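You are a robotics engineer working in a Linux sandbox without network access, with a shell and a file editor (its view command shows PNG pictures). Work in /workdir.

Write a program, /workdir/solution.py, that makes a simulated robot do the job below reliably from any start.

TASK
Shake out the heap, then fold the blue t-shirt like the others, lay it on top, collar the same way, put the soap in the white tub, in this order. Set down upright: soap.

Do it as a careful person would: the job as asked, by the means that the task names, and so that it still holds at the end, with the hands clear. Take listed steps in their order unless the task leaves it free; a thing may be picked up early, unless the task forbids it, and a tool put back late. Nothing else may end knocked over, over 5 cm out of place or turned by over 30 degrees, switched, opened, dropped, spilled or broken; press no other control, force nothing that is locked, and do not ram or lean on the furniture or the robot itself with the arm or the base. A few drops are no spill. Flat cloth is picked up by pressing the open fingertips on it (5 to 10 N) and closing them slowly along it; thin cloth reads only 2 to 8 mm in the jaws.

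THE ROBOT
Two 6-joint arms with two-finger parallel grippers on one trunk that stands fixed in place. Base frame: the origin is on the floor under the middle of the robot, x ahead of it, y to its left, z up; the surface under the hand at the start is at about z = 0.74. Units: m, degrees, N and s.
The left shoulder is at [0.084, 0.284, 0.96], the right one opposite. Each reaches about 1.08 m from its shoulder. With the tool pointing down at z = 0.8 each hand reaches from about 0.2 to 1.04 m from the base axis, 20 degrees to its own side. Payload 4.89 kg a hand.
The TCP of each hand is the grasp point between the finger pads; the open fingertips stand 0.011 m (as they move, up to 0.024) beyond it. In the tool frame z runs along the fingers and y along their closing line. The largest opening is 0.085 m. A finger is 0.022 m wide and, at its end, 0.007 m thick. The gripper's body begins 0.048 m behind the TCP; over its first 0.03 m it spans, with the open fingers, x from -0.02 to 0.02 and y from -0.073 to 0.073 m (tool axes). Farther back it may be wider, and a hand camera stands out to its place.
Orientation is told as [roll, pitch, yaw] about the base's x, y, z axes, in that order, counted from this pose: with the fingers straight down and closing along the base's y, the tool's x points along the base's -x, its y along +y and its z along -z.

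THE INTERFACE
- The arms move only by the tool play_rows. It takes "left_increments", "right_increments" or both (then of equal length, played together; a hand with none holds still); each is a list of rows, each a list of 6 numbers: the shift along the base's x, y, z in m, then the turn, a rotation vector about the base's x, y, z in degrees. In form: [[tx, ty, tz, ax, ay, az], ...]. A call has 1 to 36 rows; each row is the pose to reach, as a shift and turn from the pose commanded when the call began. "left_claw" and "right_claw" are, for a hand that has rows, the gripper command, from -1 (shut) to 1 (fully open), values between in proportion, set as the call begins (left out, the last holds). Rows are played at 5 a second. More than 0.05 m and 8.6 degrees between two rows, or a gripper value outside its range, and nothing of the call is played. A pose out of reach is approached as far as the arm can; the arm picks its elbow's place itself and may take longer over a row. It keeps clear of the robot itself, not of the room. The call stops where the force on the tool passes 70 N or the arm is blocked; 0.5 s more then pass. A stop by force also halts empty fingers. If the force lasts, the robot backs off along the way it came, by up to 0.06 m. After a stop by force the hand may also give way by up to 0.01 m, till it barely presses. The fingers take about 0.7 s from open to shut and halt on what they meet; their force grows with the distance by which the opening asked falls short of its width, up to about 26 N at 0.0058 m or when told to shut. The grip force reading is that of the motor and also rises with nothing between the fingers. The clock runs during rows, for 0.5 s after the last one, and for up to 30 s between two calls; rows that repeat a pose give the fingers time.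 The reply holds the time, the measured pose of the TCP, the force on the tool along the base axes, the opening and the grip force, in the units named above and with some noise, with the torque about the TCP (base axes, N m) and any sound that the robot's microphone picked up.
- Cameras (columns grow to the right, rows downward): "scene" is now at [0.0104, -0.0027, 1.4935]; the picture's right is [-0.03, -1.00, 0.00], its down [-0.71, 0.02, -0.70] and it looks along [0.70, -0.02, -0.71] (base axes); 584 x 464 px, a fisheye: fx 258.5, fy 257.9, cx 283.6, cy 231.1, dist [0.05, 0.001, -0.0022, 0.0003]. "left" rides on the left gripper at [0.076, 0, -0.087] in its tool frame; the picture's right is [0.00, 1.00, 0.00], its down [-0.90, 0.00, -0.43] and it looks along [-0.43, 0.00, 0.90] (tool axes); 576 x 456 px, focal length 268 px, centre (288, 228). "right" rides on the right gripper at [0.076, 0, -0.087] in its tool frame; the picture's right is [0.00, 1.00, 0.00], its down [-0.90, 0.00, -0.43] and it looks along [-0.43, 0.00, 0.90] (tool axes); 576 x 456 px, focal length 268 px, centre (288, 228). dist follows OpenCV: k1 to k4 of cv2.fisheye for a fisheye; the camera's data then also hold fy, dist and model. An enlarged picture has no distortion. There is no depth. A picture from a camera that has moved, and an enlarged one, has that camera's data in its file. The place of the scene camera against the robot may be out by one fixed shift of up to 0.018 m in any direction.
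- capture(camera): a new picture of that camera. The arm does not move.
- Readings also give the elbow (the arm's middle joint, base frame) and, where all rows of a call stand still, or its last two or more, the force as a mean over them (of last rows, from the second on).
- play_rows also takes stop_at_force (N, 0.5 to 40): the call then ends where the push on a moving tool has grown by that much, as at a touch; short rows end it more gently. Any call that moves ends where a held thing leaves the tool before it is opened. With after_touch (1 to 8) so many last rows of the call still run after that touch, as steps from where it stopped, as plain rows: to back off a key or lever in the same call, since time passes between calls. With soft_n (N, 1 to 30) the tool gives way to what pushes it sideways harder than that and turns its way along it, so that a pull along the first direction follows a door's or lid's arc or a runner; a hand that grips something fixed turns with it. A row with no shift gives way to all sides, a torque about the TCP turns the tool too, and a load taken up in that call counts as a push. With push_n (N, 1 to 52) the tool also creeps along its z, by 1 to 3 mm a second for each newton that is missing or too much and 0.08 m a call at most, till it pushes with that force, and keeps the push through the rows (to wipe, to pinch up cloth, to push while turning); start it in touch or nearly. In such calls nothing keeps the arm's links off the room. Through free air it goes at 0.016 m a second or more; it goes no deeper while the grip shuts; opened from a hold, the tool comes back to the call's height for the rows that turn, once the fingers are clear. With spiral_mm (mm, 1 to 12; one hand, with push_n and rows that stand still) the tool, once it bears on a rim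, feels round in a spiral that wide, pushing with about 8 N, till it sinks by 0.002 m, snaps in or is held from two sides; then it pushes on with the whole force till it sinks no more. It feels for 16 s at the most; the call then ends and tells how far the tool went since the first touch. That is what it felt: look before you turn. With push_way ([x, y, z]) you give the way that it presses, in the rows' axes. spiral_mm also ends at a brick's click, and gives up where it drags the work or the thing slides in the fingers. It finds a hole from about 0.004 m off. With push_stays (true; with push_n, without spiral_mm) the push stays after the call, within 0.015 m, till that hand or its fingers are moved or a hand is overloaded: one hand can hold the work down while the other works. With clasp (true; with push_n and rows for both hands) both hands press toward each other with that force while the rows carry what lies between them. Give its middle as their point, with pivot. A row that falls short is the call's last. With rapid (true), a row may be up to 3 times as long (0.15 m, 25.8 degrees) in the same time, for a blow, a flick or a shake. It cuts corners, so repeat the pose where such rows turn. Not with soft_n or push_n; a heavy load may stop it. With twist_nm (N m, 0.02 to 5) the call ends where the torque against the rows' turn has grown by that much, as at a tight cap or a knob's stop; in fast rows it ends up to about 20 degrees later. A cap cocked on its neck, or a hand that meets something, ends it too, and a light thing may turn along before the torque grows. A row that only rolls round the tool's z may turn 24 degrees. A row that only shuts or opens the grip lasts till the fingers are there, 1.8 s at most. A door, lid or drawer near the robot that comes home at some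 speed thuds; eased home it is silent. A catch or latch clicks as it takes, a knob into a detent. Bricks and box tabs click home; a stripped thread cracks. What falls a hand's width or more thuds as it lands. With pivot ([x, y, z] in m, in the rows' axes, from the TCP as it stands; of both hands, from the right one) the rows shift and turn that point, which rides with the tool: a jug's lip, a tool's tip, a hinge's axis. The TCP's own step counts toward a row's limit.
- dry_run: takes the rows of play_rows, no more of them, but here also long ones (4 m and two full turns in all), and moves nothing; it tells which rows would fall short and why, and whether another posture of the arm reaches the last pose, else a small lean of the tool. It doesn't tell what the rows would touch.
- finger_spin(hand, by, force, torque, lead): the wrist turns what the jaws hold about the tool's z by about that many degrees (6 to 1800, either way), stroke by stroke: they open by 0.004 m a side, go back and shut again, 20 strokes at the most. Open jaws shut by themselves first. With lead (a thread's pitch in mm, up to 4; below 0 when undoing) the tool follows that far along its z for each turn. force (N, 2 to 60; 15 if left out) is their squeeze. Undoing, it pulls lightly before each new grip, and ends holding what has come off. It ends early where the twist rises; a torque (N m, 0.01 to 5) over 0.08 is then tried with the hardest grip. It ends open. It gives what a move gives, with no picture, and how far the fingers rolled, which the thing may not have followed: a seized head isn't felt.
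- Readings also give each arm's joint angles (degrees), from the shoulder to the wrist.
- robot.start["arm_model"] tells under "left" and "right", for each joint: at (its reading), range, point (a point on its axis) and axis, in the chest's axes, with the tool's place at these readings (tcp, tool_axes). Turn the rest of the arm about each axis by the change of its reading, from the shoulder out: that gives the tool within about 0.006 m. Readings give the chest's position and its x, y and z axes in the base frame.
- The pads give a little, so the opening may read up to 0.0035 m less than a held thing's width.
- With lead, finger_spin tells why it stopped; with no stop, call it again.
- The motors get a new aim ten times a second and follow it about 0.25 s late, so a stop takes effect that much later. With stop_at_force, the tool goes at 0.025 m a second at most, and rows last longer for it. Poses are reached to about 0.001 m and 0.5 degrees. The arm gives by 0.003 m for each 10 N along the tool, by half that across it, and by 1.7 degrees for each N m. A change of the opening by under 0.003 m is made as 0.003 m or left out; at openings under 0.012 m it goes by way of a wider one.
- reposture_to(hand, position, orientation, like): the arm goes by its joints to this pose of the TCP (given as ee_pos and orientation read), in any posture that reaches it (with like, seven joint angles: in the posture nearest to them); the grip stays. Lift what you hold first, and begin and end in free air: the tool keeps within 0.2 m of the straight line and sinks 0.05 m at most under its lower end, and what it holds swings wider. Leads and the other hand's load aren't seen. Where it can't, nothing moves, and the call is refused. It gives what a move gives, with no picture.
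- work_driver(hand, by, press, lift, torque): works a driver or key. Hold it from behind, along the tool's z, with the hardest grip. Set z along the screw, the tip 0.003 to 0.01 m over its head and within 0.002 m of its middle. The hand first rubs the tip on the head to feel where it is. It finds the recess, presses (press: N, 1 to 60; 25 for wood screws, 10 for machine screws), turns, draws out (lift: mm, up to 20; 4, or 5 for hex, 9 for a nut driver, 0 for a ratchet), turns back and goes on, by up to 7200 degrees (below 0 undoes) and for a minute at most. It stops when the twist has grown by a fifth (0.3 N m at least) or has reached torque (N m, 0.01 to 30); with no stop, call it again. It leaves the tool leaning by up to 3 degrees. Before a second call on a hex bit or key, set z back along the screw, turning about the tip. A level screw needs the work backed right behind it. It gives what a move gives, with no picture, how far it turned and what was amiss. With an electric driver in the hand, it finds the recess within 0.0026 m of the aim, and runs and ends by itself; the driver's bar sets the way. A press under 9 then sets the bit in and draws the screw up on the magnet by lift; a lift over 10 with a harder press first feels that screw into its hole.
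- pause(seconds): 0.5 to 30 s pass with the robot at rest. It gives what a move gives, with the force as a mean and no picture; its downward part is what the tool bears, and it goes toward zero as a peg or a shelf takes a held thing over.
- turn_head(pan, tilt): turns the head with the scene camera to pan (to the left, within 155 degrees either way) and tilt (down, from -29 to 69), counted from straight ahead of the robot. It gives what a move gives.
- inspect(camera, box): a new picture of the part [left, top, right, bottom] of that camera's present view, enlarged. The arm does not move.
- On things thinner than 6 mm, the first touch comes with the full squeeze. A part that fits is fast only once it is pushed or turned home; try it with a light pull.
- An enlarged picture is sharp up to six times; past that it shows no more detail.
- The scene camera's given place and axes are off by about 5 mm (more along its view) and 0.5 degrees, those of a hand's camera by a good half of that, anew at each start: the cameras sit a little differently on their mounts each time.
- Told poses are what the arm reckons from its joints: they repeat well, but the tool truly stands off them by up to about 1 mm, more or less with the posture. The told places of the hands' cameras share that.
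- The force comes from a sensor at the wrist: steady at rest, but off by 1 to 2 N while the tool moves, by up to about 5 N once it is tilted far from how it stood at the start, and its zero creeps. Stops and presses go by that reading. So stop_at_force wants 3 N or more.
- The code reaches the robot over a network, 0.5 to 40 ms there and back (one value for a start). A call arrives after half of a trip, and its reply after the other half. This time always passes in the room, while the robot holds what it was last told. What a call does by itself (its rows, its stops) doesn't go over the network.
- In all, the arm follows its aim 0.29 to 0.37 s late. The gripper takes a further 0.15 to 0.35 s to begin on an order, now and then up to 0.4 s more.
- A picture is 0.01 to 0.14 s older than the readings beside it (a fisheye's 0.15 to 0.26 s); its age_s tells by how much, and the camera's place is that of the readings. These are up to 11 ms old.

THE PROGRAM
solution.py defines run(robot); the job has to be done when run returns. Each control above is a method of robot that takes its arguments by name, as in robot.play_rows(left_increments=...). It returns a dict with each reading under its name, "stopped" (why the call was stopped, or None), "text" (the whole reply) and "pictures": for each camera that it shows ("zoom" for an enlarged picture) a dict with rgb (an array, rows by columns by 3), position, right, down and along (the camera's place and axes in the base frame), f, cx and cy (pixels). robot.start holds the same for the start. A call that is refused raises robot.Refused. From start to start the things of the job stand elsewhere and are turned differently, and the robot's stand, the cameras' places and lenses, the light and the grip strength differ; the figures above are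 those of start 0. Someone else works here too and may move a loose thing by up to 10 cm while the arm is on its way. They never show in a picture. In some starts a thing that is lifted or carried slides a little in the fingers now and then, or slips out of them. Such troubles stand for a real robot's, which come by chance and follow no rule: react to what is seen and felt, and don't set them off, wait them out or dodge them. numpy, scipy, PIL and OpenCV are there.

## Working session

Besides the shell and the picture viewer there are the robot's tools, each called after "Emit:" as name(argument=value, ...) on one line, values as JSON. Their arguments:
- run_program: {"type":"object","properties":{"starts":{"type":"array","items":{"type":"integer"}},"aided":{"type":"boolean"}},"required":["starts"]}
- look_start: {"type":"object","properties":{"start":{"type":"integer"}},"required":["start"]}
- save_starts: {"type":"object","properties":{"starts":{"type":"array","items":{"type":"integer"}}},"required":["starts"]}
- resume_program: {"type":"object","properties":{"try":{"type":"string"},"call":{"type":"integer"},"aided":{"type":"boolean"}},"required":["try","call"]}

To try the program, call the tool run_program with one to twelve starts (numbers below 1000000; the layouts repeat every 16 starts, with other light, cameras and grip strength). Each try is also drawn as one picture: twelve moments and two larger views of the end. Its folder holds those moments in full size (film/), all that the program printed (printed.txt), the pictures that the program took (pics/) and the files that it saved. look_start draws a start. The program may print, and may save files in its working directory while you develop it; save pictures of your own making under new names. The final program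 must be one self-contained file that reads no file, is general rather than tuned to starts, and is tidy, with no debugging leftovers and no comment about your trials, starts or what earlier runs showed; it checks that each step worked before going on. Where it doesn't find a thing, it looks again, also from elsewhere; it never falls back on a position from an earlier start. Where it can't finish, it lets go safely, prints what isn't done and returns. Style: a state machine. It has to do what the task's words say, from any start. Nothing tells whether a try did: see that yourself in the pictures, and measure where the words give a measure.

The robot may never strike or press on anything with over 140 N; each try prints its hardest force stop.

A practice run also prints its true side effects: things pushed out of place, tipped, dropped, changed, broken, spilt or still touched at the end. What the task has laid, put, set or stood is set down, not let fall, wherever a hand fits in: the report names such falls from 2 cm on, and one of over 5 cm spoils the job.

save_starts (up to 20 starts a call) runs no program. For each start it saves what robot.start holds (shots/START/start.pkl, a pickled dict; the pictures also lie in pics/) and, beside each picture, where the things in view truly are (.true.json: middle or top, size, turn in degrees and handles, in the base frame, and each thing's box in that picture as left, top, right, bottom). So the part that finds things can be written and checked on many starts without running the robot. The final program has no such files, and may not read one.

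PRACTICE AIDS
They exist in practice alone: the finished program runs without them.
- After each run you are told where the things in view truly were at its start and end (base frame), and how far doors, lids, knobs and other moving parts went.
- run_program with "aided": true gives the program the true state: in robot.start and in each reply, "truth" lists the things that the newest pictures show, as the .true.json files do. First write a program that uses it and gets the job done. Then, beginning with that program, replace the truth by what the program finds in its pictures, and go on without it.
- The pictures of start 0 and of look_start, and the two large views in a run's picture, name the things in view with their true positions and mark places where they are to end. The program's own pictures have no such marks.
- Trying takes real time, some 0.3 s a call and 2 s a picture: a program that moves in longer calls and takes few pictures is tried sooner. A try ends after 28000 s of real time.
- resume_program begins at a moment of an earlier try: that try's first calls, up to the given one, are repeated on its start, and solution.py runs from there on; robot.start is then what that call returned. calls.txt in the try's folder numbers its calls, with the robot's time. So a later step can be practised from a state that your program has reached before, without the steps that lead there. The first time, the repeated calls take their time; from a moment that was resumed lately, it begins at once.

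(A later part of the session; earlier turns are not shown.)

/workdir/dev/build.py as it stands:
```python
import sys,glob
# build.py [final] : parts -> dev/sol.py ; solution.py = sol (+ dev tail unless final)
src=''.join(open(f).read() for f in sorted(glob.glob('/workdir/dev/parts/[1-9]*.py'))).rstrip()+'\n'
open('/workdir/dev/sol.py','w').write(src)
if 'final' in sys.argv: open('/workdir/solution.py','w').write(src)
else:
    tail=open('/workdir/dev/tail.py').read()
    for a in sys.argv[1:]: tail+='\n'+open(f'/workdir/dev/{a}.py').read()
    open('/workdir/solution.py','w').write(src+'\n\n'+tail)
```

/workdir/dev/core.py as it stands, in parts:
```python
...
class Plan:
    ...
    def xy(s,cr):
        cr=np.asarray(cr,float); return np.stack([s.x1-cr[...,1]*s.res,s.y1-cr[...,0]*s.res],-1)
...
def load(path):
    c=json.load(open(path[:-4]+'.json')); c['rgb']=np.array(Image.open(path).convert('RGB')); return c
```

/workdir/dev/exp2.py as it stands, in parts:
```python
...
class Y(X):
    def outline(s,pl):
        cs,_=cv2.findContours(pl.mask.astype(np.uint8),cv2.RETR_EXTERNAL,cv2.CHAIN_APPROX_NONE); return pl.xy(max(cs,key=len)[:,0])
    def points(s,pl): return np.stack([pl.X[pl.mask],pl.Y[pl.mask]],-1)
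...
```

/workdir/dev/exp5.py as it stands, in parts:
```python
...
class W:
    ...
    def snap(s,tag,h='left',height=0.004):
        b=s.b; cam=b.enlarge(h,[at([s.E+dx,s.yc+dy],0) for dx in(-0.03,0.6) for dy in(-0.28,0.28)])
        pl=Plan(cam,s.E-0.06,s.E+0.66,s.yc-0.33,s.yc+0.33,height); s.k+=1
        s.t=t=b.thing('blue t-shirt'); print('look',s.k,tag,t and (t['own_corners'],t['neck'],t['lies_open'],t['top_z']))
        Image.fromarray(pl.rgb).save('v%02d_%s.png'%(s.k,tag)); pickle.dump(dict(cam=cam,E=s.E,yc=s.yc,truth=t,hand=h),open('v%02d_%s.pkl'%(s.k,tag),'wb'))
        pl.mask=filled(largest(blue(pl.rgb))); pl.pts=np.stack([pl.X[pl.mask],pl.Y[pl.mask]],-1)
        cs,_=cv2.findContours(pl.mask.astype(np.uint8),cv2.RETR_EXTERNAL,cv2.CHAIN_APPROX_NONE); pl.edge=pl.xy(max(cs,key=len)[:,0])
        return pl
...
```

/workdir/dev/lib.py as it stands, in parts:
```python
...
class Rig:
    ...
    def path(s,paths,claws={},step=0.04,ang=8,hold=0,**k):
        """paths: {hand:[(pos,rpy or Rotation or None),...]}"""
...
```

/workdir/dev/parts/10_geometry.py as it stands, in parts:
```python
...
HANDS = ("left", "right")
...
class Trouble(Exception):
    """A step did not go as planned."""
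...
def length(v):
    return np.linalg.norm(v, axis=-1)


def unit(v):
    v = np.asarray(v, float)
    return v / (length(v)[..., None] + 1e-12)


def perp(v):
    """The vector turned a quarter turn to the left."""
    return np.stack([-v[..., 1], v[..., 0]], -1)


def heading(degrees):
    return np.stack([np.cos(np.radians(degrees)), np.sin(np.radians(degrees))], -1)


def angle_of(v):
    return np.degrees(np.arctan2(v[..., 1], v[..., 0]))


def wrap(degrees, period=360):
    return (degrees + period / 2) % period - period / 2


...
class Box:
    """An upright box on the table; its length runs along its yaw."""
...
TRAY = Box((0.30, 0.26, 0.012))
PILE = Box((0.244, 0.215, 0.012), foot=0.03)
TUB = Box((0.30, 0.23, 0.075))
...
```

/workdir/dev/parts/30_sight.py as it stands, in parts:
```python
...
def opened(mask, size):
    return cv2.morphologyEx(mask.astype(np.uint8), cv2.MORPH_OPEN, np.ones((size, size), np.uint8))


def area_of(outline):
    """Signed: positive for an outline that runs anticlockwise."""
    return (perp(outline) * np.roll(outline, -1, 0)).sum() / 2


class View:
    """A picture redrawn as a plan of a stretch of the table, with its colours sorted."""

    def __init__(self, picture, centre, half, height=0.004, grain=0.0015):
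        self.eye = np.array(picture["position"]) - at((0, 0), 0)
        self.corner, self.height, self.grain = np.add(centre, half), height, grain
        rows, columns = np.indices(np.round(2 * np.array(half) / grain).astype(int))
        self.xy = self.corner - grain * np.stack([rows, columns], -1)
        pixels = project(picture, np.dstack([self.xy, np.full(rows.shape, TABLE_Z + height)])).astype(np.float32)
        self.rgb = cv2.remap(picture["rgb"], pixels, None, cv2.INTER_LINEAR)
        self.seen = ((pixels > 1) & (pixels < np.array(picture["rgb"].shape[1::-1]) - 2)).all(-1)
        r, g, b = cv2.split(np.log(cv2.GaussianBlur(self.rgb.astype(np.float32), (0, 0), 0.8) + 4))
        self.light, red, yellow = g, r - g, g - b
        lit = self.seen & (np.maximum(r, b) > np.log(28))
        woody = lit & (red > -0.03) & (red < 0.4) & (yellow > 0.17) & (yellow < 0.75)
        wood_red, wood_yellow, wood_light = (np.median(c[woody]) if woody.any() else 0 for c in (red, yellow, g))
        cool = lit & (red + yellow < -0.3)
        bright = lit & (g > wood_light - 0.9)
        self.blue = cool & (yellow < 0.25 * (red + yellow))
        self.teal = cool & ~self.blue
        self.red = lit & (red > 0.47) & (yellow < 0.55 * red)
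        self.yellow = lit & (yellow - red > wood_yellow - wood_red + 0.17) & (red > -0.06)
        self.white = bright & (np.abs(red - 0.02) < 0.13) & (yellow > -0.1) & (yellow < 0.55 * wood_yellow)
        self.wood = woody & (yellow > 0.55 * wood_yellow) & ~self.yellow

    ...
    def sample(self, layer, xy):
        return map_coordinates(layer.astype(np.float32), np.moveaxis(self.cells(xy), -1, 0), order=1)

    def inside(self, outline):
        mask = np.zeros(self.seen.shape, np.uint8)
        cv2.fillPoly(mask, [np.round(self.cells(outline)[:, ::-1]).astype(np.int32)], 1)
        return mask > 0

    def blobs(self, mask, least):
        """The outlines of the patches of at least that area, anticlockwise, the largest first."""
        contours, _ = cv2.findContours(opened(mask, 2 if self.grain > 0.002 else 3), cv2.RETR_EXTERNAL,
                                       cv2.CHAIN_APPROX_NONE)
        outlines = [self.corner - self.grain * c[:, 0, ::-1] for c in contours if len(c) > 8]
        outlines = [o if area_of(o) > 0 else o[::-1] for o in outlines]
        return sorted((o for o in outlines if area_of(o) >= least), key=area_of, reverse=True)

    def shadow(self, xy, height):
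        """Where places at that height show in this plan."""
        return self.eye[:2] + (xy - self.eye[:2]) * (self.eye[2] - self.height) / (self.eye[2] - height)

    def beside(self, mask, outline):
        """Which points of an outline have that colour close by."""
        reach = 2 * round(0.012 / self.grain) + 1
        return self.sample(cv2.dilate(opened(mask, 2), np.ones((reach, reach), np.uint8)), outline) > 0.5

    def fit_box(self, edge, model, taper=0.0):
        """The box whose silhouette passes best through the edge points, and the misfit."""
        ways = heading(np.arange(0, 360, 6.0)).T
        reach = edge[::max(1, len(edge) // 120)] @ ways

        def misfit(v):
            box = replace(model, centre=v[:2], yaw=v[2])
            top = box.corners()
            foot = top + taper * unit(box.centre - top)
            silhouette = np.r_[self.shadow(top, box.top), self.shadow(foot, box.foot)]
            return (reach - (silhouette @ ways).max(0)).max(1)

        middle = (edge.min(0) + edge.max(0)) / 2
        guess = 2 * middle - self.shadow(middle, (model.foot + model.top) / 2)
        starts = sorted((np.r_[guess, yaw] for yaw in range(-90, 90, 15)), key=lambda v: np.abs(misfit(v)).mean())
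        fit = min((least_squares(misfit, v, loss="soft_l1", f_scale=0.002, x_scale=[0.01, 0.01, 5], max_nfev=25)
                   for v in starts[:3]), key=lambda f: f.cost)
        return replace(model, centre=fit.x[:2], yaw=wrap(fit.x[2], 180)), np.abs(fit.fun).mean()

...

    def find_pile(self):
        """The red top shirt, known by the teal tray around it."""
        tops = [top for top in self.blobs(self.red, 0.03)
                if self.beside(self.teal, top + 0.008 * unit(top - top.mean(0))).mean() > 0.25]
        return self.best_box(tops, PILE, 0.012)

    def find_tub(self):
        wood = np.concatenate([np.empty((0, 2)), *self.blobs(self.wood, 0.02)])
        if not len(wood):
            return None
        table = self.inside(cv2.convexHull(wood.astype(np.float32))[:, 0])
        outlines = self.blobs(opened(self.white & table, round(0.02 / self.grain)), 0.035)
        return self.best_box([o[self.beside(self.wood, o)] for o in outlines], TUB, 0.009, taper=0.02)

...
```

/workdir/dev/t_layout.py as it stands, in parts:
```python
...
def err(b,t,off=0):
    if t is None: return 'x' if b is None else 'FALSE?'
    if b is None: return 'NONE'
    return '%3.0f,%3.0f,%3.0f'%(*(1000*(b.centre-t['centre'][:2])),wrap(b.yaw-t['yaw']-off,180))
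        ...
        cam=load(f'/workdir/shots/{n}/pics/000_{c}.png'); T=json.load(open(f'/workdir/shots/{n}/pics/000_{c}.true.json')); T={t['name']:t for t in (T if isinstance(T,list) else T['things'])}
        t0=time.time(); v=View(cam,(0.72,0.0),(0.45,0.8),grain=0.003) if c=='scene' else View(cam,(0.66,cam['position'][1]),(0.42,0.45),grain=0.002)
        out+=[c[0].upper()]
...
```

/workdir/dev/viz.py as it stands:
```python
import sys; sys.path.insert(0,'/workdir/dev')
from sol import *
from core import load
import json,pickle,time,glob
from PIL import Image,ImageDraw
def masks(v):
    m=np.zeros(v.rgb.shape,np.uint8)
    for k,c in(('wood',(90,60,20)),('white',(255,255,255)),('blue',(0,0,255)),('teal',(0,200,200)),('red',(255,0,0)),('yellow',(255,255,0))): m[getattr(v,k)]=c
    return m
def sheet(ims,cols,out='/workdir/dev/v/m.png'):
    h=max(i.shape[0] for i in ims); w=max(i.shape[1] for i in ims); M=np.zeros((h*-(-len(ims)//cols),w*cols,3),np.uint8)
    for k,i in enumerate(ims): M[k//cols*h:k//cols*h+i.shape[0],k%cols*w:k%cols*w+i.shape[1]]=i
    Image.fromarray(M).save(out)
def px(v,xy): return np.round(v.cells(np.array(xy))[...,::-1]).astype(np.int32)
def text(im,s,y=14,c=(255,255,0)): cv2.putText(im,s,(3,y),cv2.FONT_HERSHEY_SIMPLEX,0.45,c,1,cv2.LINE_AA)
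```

View /workdir/dev/v/m.png

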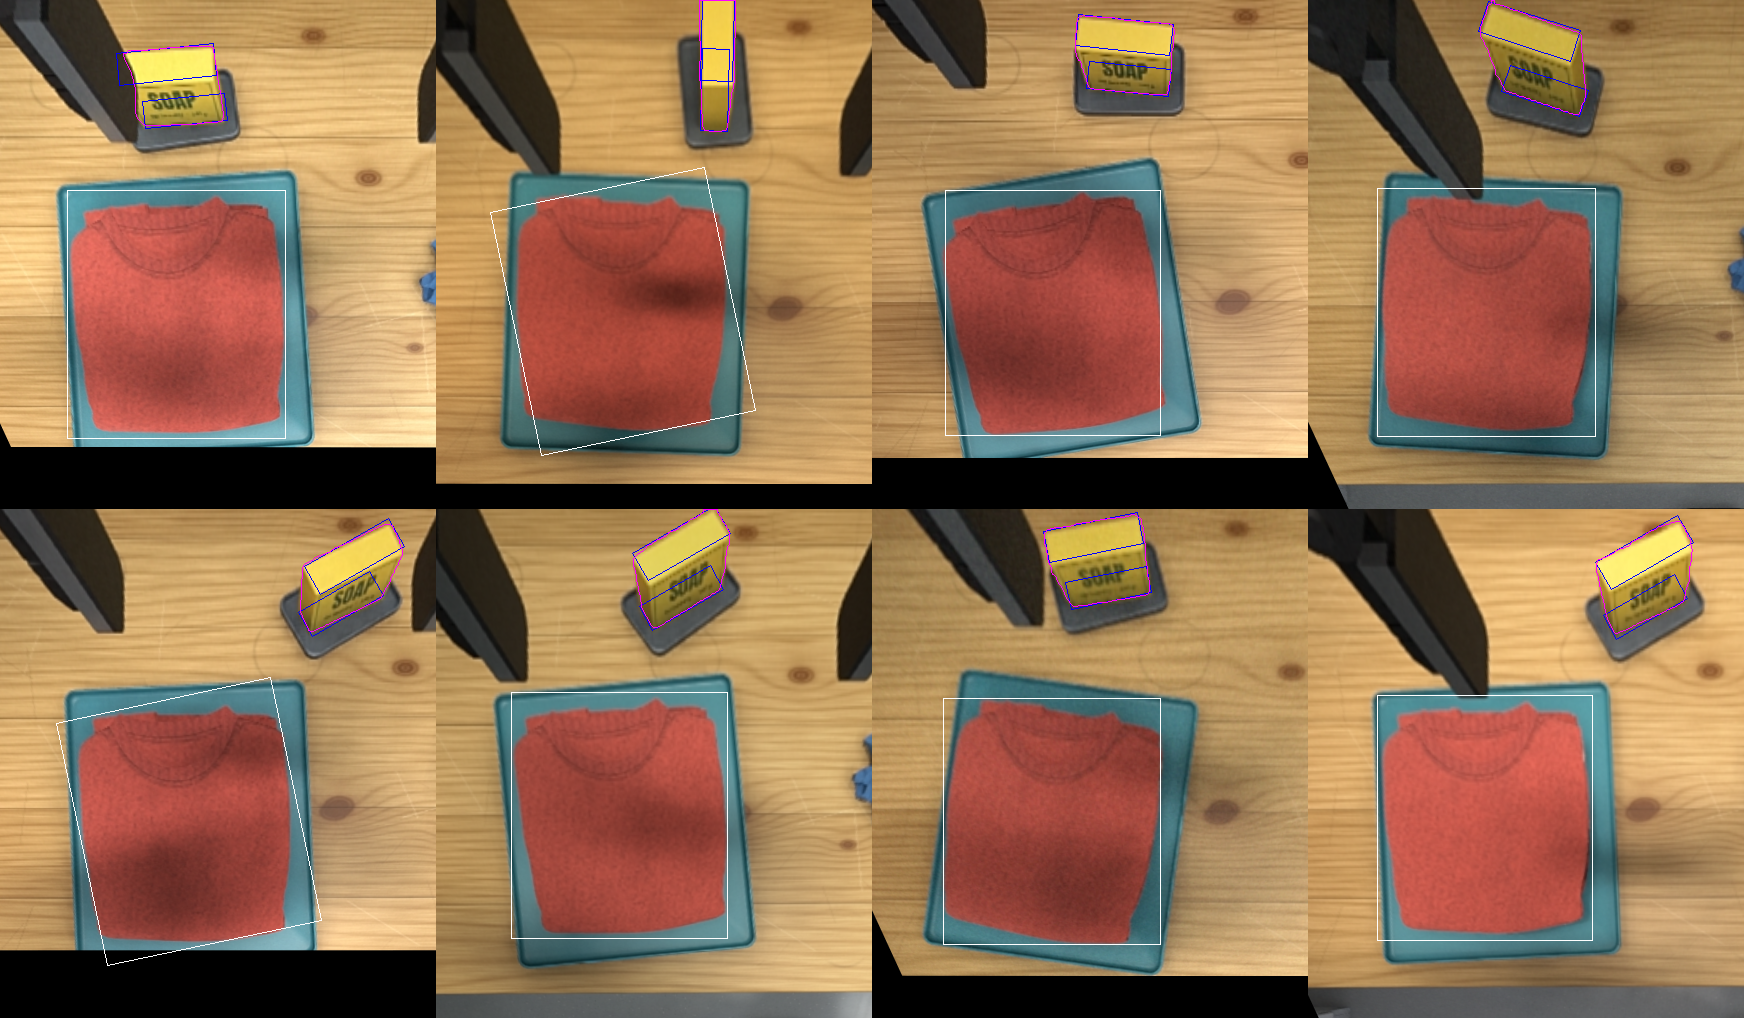

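```bash
cd /workdir/dev/parts && python3 - <<'E'
s=open('30_sight.py').read()
s=s.replace('''        ways = heading(np.arange(0, 360, 6.0)).T
        reach = edge[::max(1, len(edge) // 120)] @ ways
''','''        points = edge[::max(1, len(edge) // 120)]
''')
s=s.replace('''            silhouette = np.r_[self.shadow(top, box.top), self.shadow(foot, box.foot)]
            return (reach - (silhouette @ ways).max(0)).max(1)
''','''            top, foot = self.shadow(top, box.top), self.shadow(foot, box.foot)
            ways = np.r_[box.axes, perp(unit(top - foot))]
            ways = np.r_[ways, -ways].T
            return (points @ ways - (np.r_[top, foot] @ ways).max(0)).max(1)
''')
s=s.replace('''class View:
''','''def square_up(outline, model):
    """The box around a roughly rectangular outline, turned as its four sides are on the mean."""
    yaw = cv2.minAreaRect(outline.astype(np.float32))[2]
    for _ in range(2):
        slants = []
        for way in heading(yaw + np.arange(0, 360, 90)):
            out, along = (outline - outline.mean(0)) @ way, (outline - outline.mean(0)) @ perp(way)
            side = (out > 0) & (np.abs(along) < 0.33 * np.ptp(along))
            slants.append(np.polyfit(along[side], out[side], 1)[0] if side.sum() > 5 else 0)
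        yaw -= np.degrees(np.mean(slants))
    axes = heading(np.array([yaw, yaw + 90]))
    low, high = np.percentile(outline @ axes.T, [1, 99], axis=0)
    return replace(model, size=(*(high - low), model.size[2]), centre=(low + high) / 2 @ axes, yaw=yaw)


def turned_to(box, yaw):
    """The same box, told from the side that faces most nearly that way."""
    quarters = round(wrap(yaw - box.yaw) / 90)
    size = (box.size[1], box.size[0], box.size[2]) if quarters % 2 else box.size
    return replace(box, size=size, yaw=yaw + wrap(box.yaw - yaw, 90))


class View:
''')
a=s.index("    def find_pile"); b=s.index("    def find_tub")
s=s[:a]+'''    def lifted(self, outline, height):
        """Where an outline of this plan truly is if it lies at that height."""
        return self.eye[:2] + (outline - self.eye[:2]) * (self.eye[2] - height) / (self.eye[2] - self.height)

    def stitching(self, xy):
        """How strongly dark seam lines show around these places."""
        lines = cv2.GaussianBlur(self.light, (0, 0), 0.003 / self.grain) - self.light
        return np.percentile(self.sample(lines, xy), 96)

    def find_pile(self):
        """The red top shirt, known by the teal tray around it; its yaw points to its collar."""
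        for top in self.blobs(self.red, 0.03):
            box = square_up(self.lifted(top, PILE.foot), PILE)
            whole = np.abs(np.sort(box.size[:2]) - np.sort(PILE.size[:2])).max() < 0.035
            if whole and self.beside(self.teal, top + 0.008 * unit(top - top.mean(0))).mean() > 0.25:
                sides = [turned_to(box, box.yaw + turn) for turn in (0, 90, 180, 270)]
                best = max(sides, key=lambda side: self.stitching(self.shadow(collar_zone(side), PILE.top)))
                return replace(best, yaw=wrap(best.yaw))
        return None

'''+s[b:]
s=s.replace('''class View:
''','''def collar_zone(box):
    """Places where the collar seam of a folded shirt runs if the box's yaw points to the collar."""
    grid = np.array(list(product(np.arange(0.016, 0.075, 0.001), np.arange(-0.045, 0.046, 0.003))))
    return box.centre + np.c_[box.size[0] / 2 - grid[:, 0], grid[:, 1]] @ box.axes


class View:
''')
open('30_sight.py','w').write(s)
s=open('10_geometry.py').read().replace("PILE = Box((0.244, 0.215, 0.012), foot=0.03)","PILE = Box((0.24, 0.21, 0.015), foot=0.03)"); open('10_geometry.py','w').write(s)
s=open('../t_layout.py').read()
s=s.replace("    if t is None: return","    if b is not None and t is not None and 'red' in t['name']: return '%3.0f,%3.0f,%4.0f %3.0fx%3.0f'%(*(1000*(b.centre-t['centre'][:2])),wrap(b.yaw-t['yaw']-off),1000*b.size[0],1000*b.size[1])\n    if t is None: return").replace("grain=0.002)","grain=0.0015)")
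open('../t_layout.py','w').write(s)
E
cat > 40_shirt.py <<'E'
@dataclass
class Collar:
    neck: np.ndarray        # midway between the two neck points
    up: np.ndarray          # from the hem toward the neck
    ends: dict              # for each hand, the outline index of the neck point on the wearer's same side
    face_up: bool
    doubt: float


class Shirt:
    """The blue shirt's outline in a view, and what can be told from it."""
    STEP = 0.002

    def __init__(self, view):
        self.view = view
        patches = view.blobs(view.blue, 0.008)
        if not patches:
            raise Trouble("the blue shirt is not in view")
        hull = view.inside(cv2.convexHull(patches[0].astype(np.float32))[:, 0])
        cloth = view.inside(patches[0]) | (hull & (view.blue | opened(view.yellow | view.white, 5).astype(bool)))
        cloth = cv2.morphologyEx(cloth.astype(np.uint8), cv2.MORPH_CLOSE, np.ones((3, 3), np.uint8))
        line = gaussian_filter1d(view.blobs(cloth, 0.004)[0], 1.2, axis=0, mode="wrap")
        run = np.r_[0, np.cumsum(length(np.roll(line, -1, 0) - line))]
        marks = np.arange(0, run[-1], self.STEP)
        self.outline = np.stack([np.interp(marks, run[:-1], c, period=run[-1]) for c in line.T], 1)
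        self.mask = view.inside(self.outline)
        self.points = view.xy[self.mask]
        self.centre = self.points.mean(0)
        self.area = area_of(self.outline)

    def point(self, index):
        return self.outline[np.round(index).astype(int) % len(self.outline)]

    def inward(self, place, radius=0.04):
        """The way into the cloth from a place on its outline."""
        return unit(self.points[length(self.points - place) < radius].mean(0) - place)

    def farthest(self, way):
        return self.outline[(self.outline @ way).argmax()]

    def sharpness(self):
        """By how many degrees the outline turns at each of its points."""
        index = np.arange(len(self.outline))
        return wrap(angle_of(self.point(index + 14) - self.outline) - angle_of(self.outline - self.point(index - 14)))

    def ends(self):
        """The two corners that lie farthest apart, the one farther from the robot first."""
        bonus = 0.0002 * np.clip(self.sharpness(), 0, 110)
        score = length(self.outline[:, None] - self.outline) + bonus[:, None] + bonus
        return sorted(self.outline[list(np.unravel_index(score.argmax(), score.shape))], key=lambda p: -p[0])

    def collars(self):
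        """Stretches of the outline shaped like a neck between two sloping shoulders, the likeliest first."""
        first, count = np.meshgrid(np.arange(len(self.outline)), np.arange(50, 78, 2), indexing="ij")
        a, b = self.point(first), self.point(first + count)
        span, across = length(b - a), unit(b - a)
        down = perp(across)
        neck = self.point(first[..., None] + count[..., None] * np.linspace(0.1, 0.9, 9)) - a[..., None, :]
        depths = (neck * down[..., None, :]).sum(-1)
        curve = 1 - np.abs(2 * (neck * across[..., None, :]).sum(-1) / span[..., None] - 1) ** 2.5
        dip = (depths * curve).sum(-1) / ((curve ** 2).sum(-1) + 1e-9)
        doubt = ((span - 0.118) / 0.008) ** 2 + ((dip - 0.015) / 0.007) ** 2
        doubt += ((depths - dip[..., None] * curve) ** 2).mean(-1) / 0.002 ** 2
        for sign, start in ((-1, first), (1, first + count)):
            shoulder = self.point(start[..., None] + sign * np.arange(6, 43, 6)) - self.point(start)[..., None, :]
            way = unit(shoulder[..., -1, :])
            slope = np.degrees(np.arctan2((way * down).sum(-1), sign * (way * across).sum(-1)))
            doubt += ((slope - 33) / 11) ** 2 + ((shoulder * perp(way)[..., None, :]).sum(-1) ** 2).mean(-1) / 0.004 ** 2
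        found = []
        for k in zip(*np.unravel_index(np.argsort(doubt, axis=None)[:150], doubt.shape)):
            middle = (a[k] + b[k]) / 2
            if all(length(middle - other.neck) > 0.04 for other in found):
                sun = length(self.points - middle - 0.135 * down[k]) < 0.055
                face_up = self.view.yellow[self.mask][sun].sum() * self.view.grain ** 2 > 0.0002
                ends = (first[k], first[k] + count[k])
                found.append(Collar(middle, -down[k], dict(zip(HANDS, ends if face_up else ends[::-1])),
                                    face_up, doubt[k]))
        return found

    def seam(self, collar):
        """How dark a line runs a collar's width inside the neck's edge."""
        view = self.view
        lines = cv2.GaussianBlur(view.light, (0, 0), 0.002 / view.grain) - view.light
        edge = self.point(np.linspace(*collar.ends.values(), 30)[5:-5])
        insets = np.arange(0.007, 0.024, 0.0007)[:, None, None]
        return view.sample(lines, edge - insets * collar.up).mean(1).max()


E
cd /workdir; python3 dev/build.py; python3 dev/t_layout.py | tail -36 | cut -c1-150; cat > dev/t_collar.py <<'E'
import sys; sys.path.insert(0,'/workdir/dev')
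from viz import *
ims=[]
for f in sys.argv[2:]:
    d=pickle.load(open(f,'rb')); t0=time.time(); v=View(d['cam'],(d['E']+0.28,d['yc']),(0.33,0.32)); im=v.rgb.copy()
    try: s=Shirt(v)
    except Trouble: continue
    cs=s.collars(); t=d['truth']; out=[]
    for c in cs[:2]:
        ok=t and length(c.neck-t['neck'][:2])<0.035
        out.append('%s%.1f s%.3f%s'%('*' if ok else '',c.doubt,s.seam(c),' up' if c.face_up else ''))
        if c.doubt<20:
            for h,col in zip(HANDS,((0,255,0),(255,0,0))): cv2.circle(im,tuple(px(v,s.point(c.ends[h])).tolist()),4,col,-1 if c is cs[0] else 1)
    for e in s.ends(): cv2.circle(im,tuple(px(v,e).tolist()),6,(255,255,255),1)
    if t:
        for k,p in enumerate(t['own_corners']+[t['neck']]): cv2.putText(im,'hhssn'[k],tuple((px(v,p[:2])+[-4,4]).tolist()),0,0.5,(255,0,255),1)
    w=int(sys.argv[1]); im=cv2.resize(im,(w,w*im.shape[0]//im.shape[1]),interpolation=cv2.INTER_AREA)
    text(im,f.split('start')[1][:-4]+' %.2f'%length(np.subtract(*s.ends()))); text(im,' | '.join(out),im.shape[0]-5); ims.append(im)
sheet(ims,1900//int(sys.argv[1]))
E
python3 dev/t_collar.py 310 runs/009*/v*{diag,edge,touch}.pkl runs/010*/v*flat.pkl runs/012*/v0[35]*.pkl runs/016*/*.pkl
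```

```text
0 S pile   7, 21,  -0 232x216 soap  16, 18,  3 tub   5,  8, -1 L pile NONE soap   3,  0, -0 E - R tub  -1, -1, -0 E - 0.13
1 S pile  12, 25,  -0 229x208 soap  24, 30,  0 tub  14,  8, -0 L pile  -2,  5,  -2 233x210 soap NONE E - R tub -22, 44, 90 E - 0.12
2 S pile  12, 11,  -1 233x206 soap  29, 10,  2 tub  12,  3, -2 L pile NONE soap NONE E 0.436 R tub  -7, -1, -1 E 0.446 0.10
3 S pile   1, 32, -91 214x230 soap  18, 35,  2 tub  -1, 23, -1 L pile  -1,  2,  -2 234x210 soap   1, -1,  0 E - R tub  -6, 10, -1 E 0.494 0.10
4 S pile FALSE? soap   8, -4, -1 tub -10, -7, -0 L pile FALSE? soap NONE E 0.479 R tub  -0, -0, -0 E 0.500 0.10
5 S pile   3, 15,  -0 232x204 soap  16, 19,  0 tub   4,  6, -1 L pile   1,  0,  -1 235x211 soap   5, -0,  0 E - R tub  -5,  2, -0 E 0.442 0.10
6 S pile  17, 15,  -0 235x214 soap NONE tub  11,  1, -0 L pile   8,  1, -77 219x256 soap NONE E 0.389 R tub  -6,  2, -0 E 0.394 0.10
7 S pile  15, 25,  -1 232x216 soap  29, 21,  1 tub   9,  4, -0 L pile  -2,  1, -75 223x256 soap NONE E 0.338 R tub  -2,  2, -0 E - 0.10
8 S pile   9,  5,   1 233x214 soap  21,  8,  1 tub  14, -6,  1 L pile  -2,  3,  -1 231x208 soap  -1,  1, -1 E - R tub   1, -1,  1 E - 0.10
9 S pile -10, -4,  -0 228x211 soap  -7, -5, -9 tub -22, -5, -0 L pile  -3,  4,  -1 231x210 soap  -3,  3, -2 E 0.448 R tub   2, -6,  0 E 0.448 0.10
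10 S pile  -4, 24,  -1 229x214 soap   6, 20,  2 tub  -9, 13, -2 L pile  -1, -0,  -1 233x211 soap   2, -2,  2 E - R tub  -2,  0, -0 E 0.400 0.10
11 S pile  17,  4,  89 215x231 soap  28,  3,  3 tub  10,-10,  0 L pile   0, -0,  -1 233x212 soap NONE E - R tub  -4,  1, -0 E - 0.10
12 S pile  29, 12,  -1 232x209 soap NONE tub  26,  3, -1 L pile  -3,  2,  -1 232x208 soap   1,  1,  0 E 0.496 R tub  -2, -4, -0 E 0.496 0.11
13 S pile   8, 11,   0 226x209 soap  22, 11,  7 tub   3, 11, -0 L pile  -3, -4, -75 220x252 soap NONE E 0.434 R tub  -4,  5, -1 E 0.446 0.10
14 S pile -10, 11,   1 222x205 soap  -1, 13, -2 tub  -1,  5,  0 L pile  -9, -6,  -1 233x209 soap NONE E 0.490 R tub  -2, -1, -0 E - 0.10
15 S pile  -8,  0,  -1 229x210 soap   2, -0, -0 tub  -2, -3,  0 L pile  -3, -0,   1 232x211 soap  -0, -1,  1 E 0.493 R tub  -3, -2,  2 E 0.493 0.10
16 S pile  -5, -1,   0 227x208 soap   0, -1,  4 tub  -3, -6, -1 L pile   0, -1,  -4 234x219 soap   9, -2,  3 E 0.343 R tub   1,  1, -0 E - 0.09
17 S pile   3, 11,  -1 230x208 soap 303,302, -3 tub   3,  1, -0 L pile  -2,  5,  -2 234x212 soap NONE E - R tub  -2, -4, -1 E - 0.11
18 S pile  -2,-13,   0 230x203 soap   1,-14, -6 tub  13,-18, -0 L pile   1,  1,  -1 232x208 soap   4,  0,  2 E 0.451 R tub  -4, -2, -1 E 0.448 0.10
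19 S pile   7, 13,   0 232x209 soap  21, 15,  4 tub  16,  9, -1 L pile  -5,  4,   3 233x209 soap  -2,  3,  2 E 0.493 R tub  -2,  2, -1 E 0.493 0.11
20 S pile  -8, -2,  -0 227x204 soap -10, -5, -6 tub  -5, -8,  0 L pile  -2, -0,  -2 230x208 soap  -4, -1, -1 E 0.502 R tub  -7, -2, -0 E 0.497 0.10
21 S pile   5, 14,  -1 229x203 soap  11, 15, -2 tub   2, 11, -1 L pile   1,  4,  -1 232x212 soap NONE E 0.449 R tub  -4,  7, -0 E - 0.11
22 S pile -10,  2,   0 227x207 soap   0,  4,  1 tub  -1, -8,  2 L pile NONE soap  -1,  1,  1 E - R tub  -6, -5, -0 E - 0.10
23 S pile   7,  7,  -1 227x213 soap  -1, -5, 31 tub  -1, -0, -0 L pile   1, -1,  -1 230x207 soap   1, -3,  3 E - R tub  -1, -5, -0 E - 0.10
24 S pile  13, 16,  -1 229x211 soap  25, 17, -1 tub  17,  1,  1 L pile   1,  3,  -2 234x212 soap   4, -2, -1 E - R tub  -3,  1,  0 E - 0.15
25 S pile   5, -7,  -0 229x207 soap  16, -4,  0 tub  10,-17,  1 L pile   4,  5,   1 226x212 soap   5,  6, -1 E - R tub  -3, -0,  1 E 0.445 0.11
26 S pile  17, 12,  -1 231x212 soap  26,  6, -0 tub   8,  4, -1 L pile  -1,  2,  -1 230x208 soap  -1,  2,  4 E 0.398 R tub  -0, -1,  0 E - 0.17
27 S pile  -1,  7,  -3 226x214 soap   5,  4,  2 tub  -5, -0, -0 L pile   4, -3, -84 205x242 soap   8, -4,  1 E 0.343 R tub  -3, -3, -0 E - 0.19
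28 S pile  -4,  8,  -1 227x207 soap   3,  8, -6 tub -10,  9, -1 L pile  -1,  2,  -1 233x210 soap   3,  0,  2 E 0.496 R tub  -4, -1, -0 E 0.499 0.12
29 S pile   8, 15,   0 232x211 soap  17, 13,  4 tub   7,  7,  0 L pile   4,-10, -83 212x241 soap NONE E 0.437 R tub NONE E 0.443 0.16
30 S pile FALSE? soap  20, 12, -3 tub   9, 10, -0 L pile FALSE? soap   4, -6, -5 E 0.464 R tub -10,  4, -1 E 0.493 0.19
31 S pile -14,  3,  -0 222x206 soap -10,  3,  0 tub  -9,  8,  0 L pile  -5,  6,   3 233x209 soap  -3,  5,  2 E 0.496 R tub  -1, -0, -0 E 0.499 0.09
32 S pile   4,-13,  -1 226x207 soap   4,-17,  3 tub   3,-12, -0 L pile   5, -3,  -1 228x210 soap   5, -5,  1 E - R tub  -7, -0, -0 E - 0.10
33 S pile -11, -2,  -0 228x207 soap  -4, -2, -1 tub  -5,-13,  0 L pile  -0, -1,  -2 233x210 soap   3, -2,  0 E - R tub   0,  2, -0 E - 0.11
34 S pile   8,  5,  -0 230x203 soap  10,  2,-13 tub  13,  0, -1 L pile  -0,  1,  -1 232x207 soap   2, -1, -0 E 0.449 R tub  -5,  2,  0 E 0.449 0.11
35 S pile  16, 30,  -0 231x213 soap  40, 35,  2 tub  21, 17, -1 L pile  -5, -7,  -1 228x205 soap  -7, -5,  2 E 0.496 R tub  -0,  1, -2 E 0.497 0.10
```

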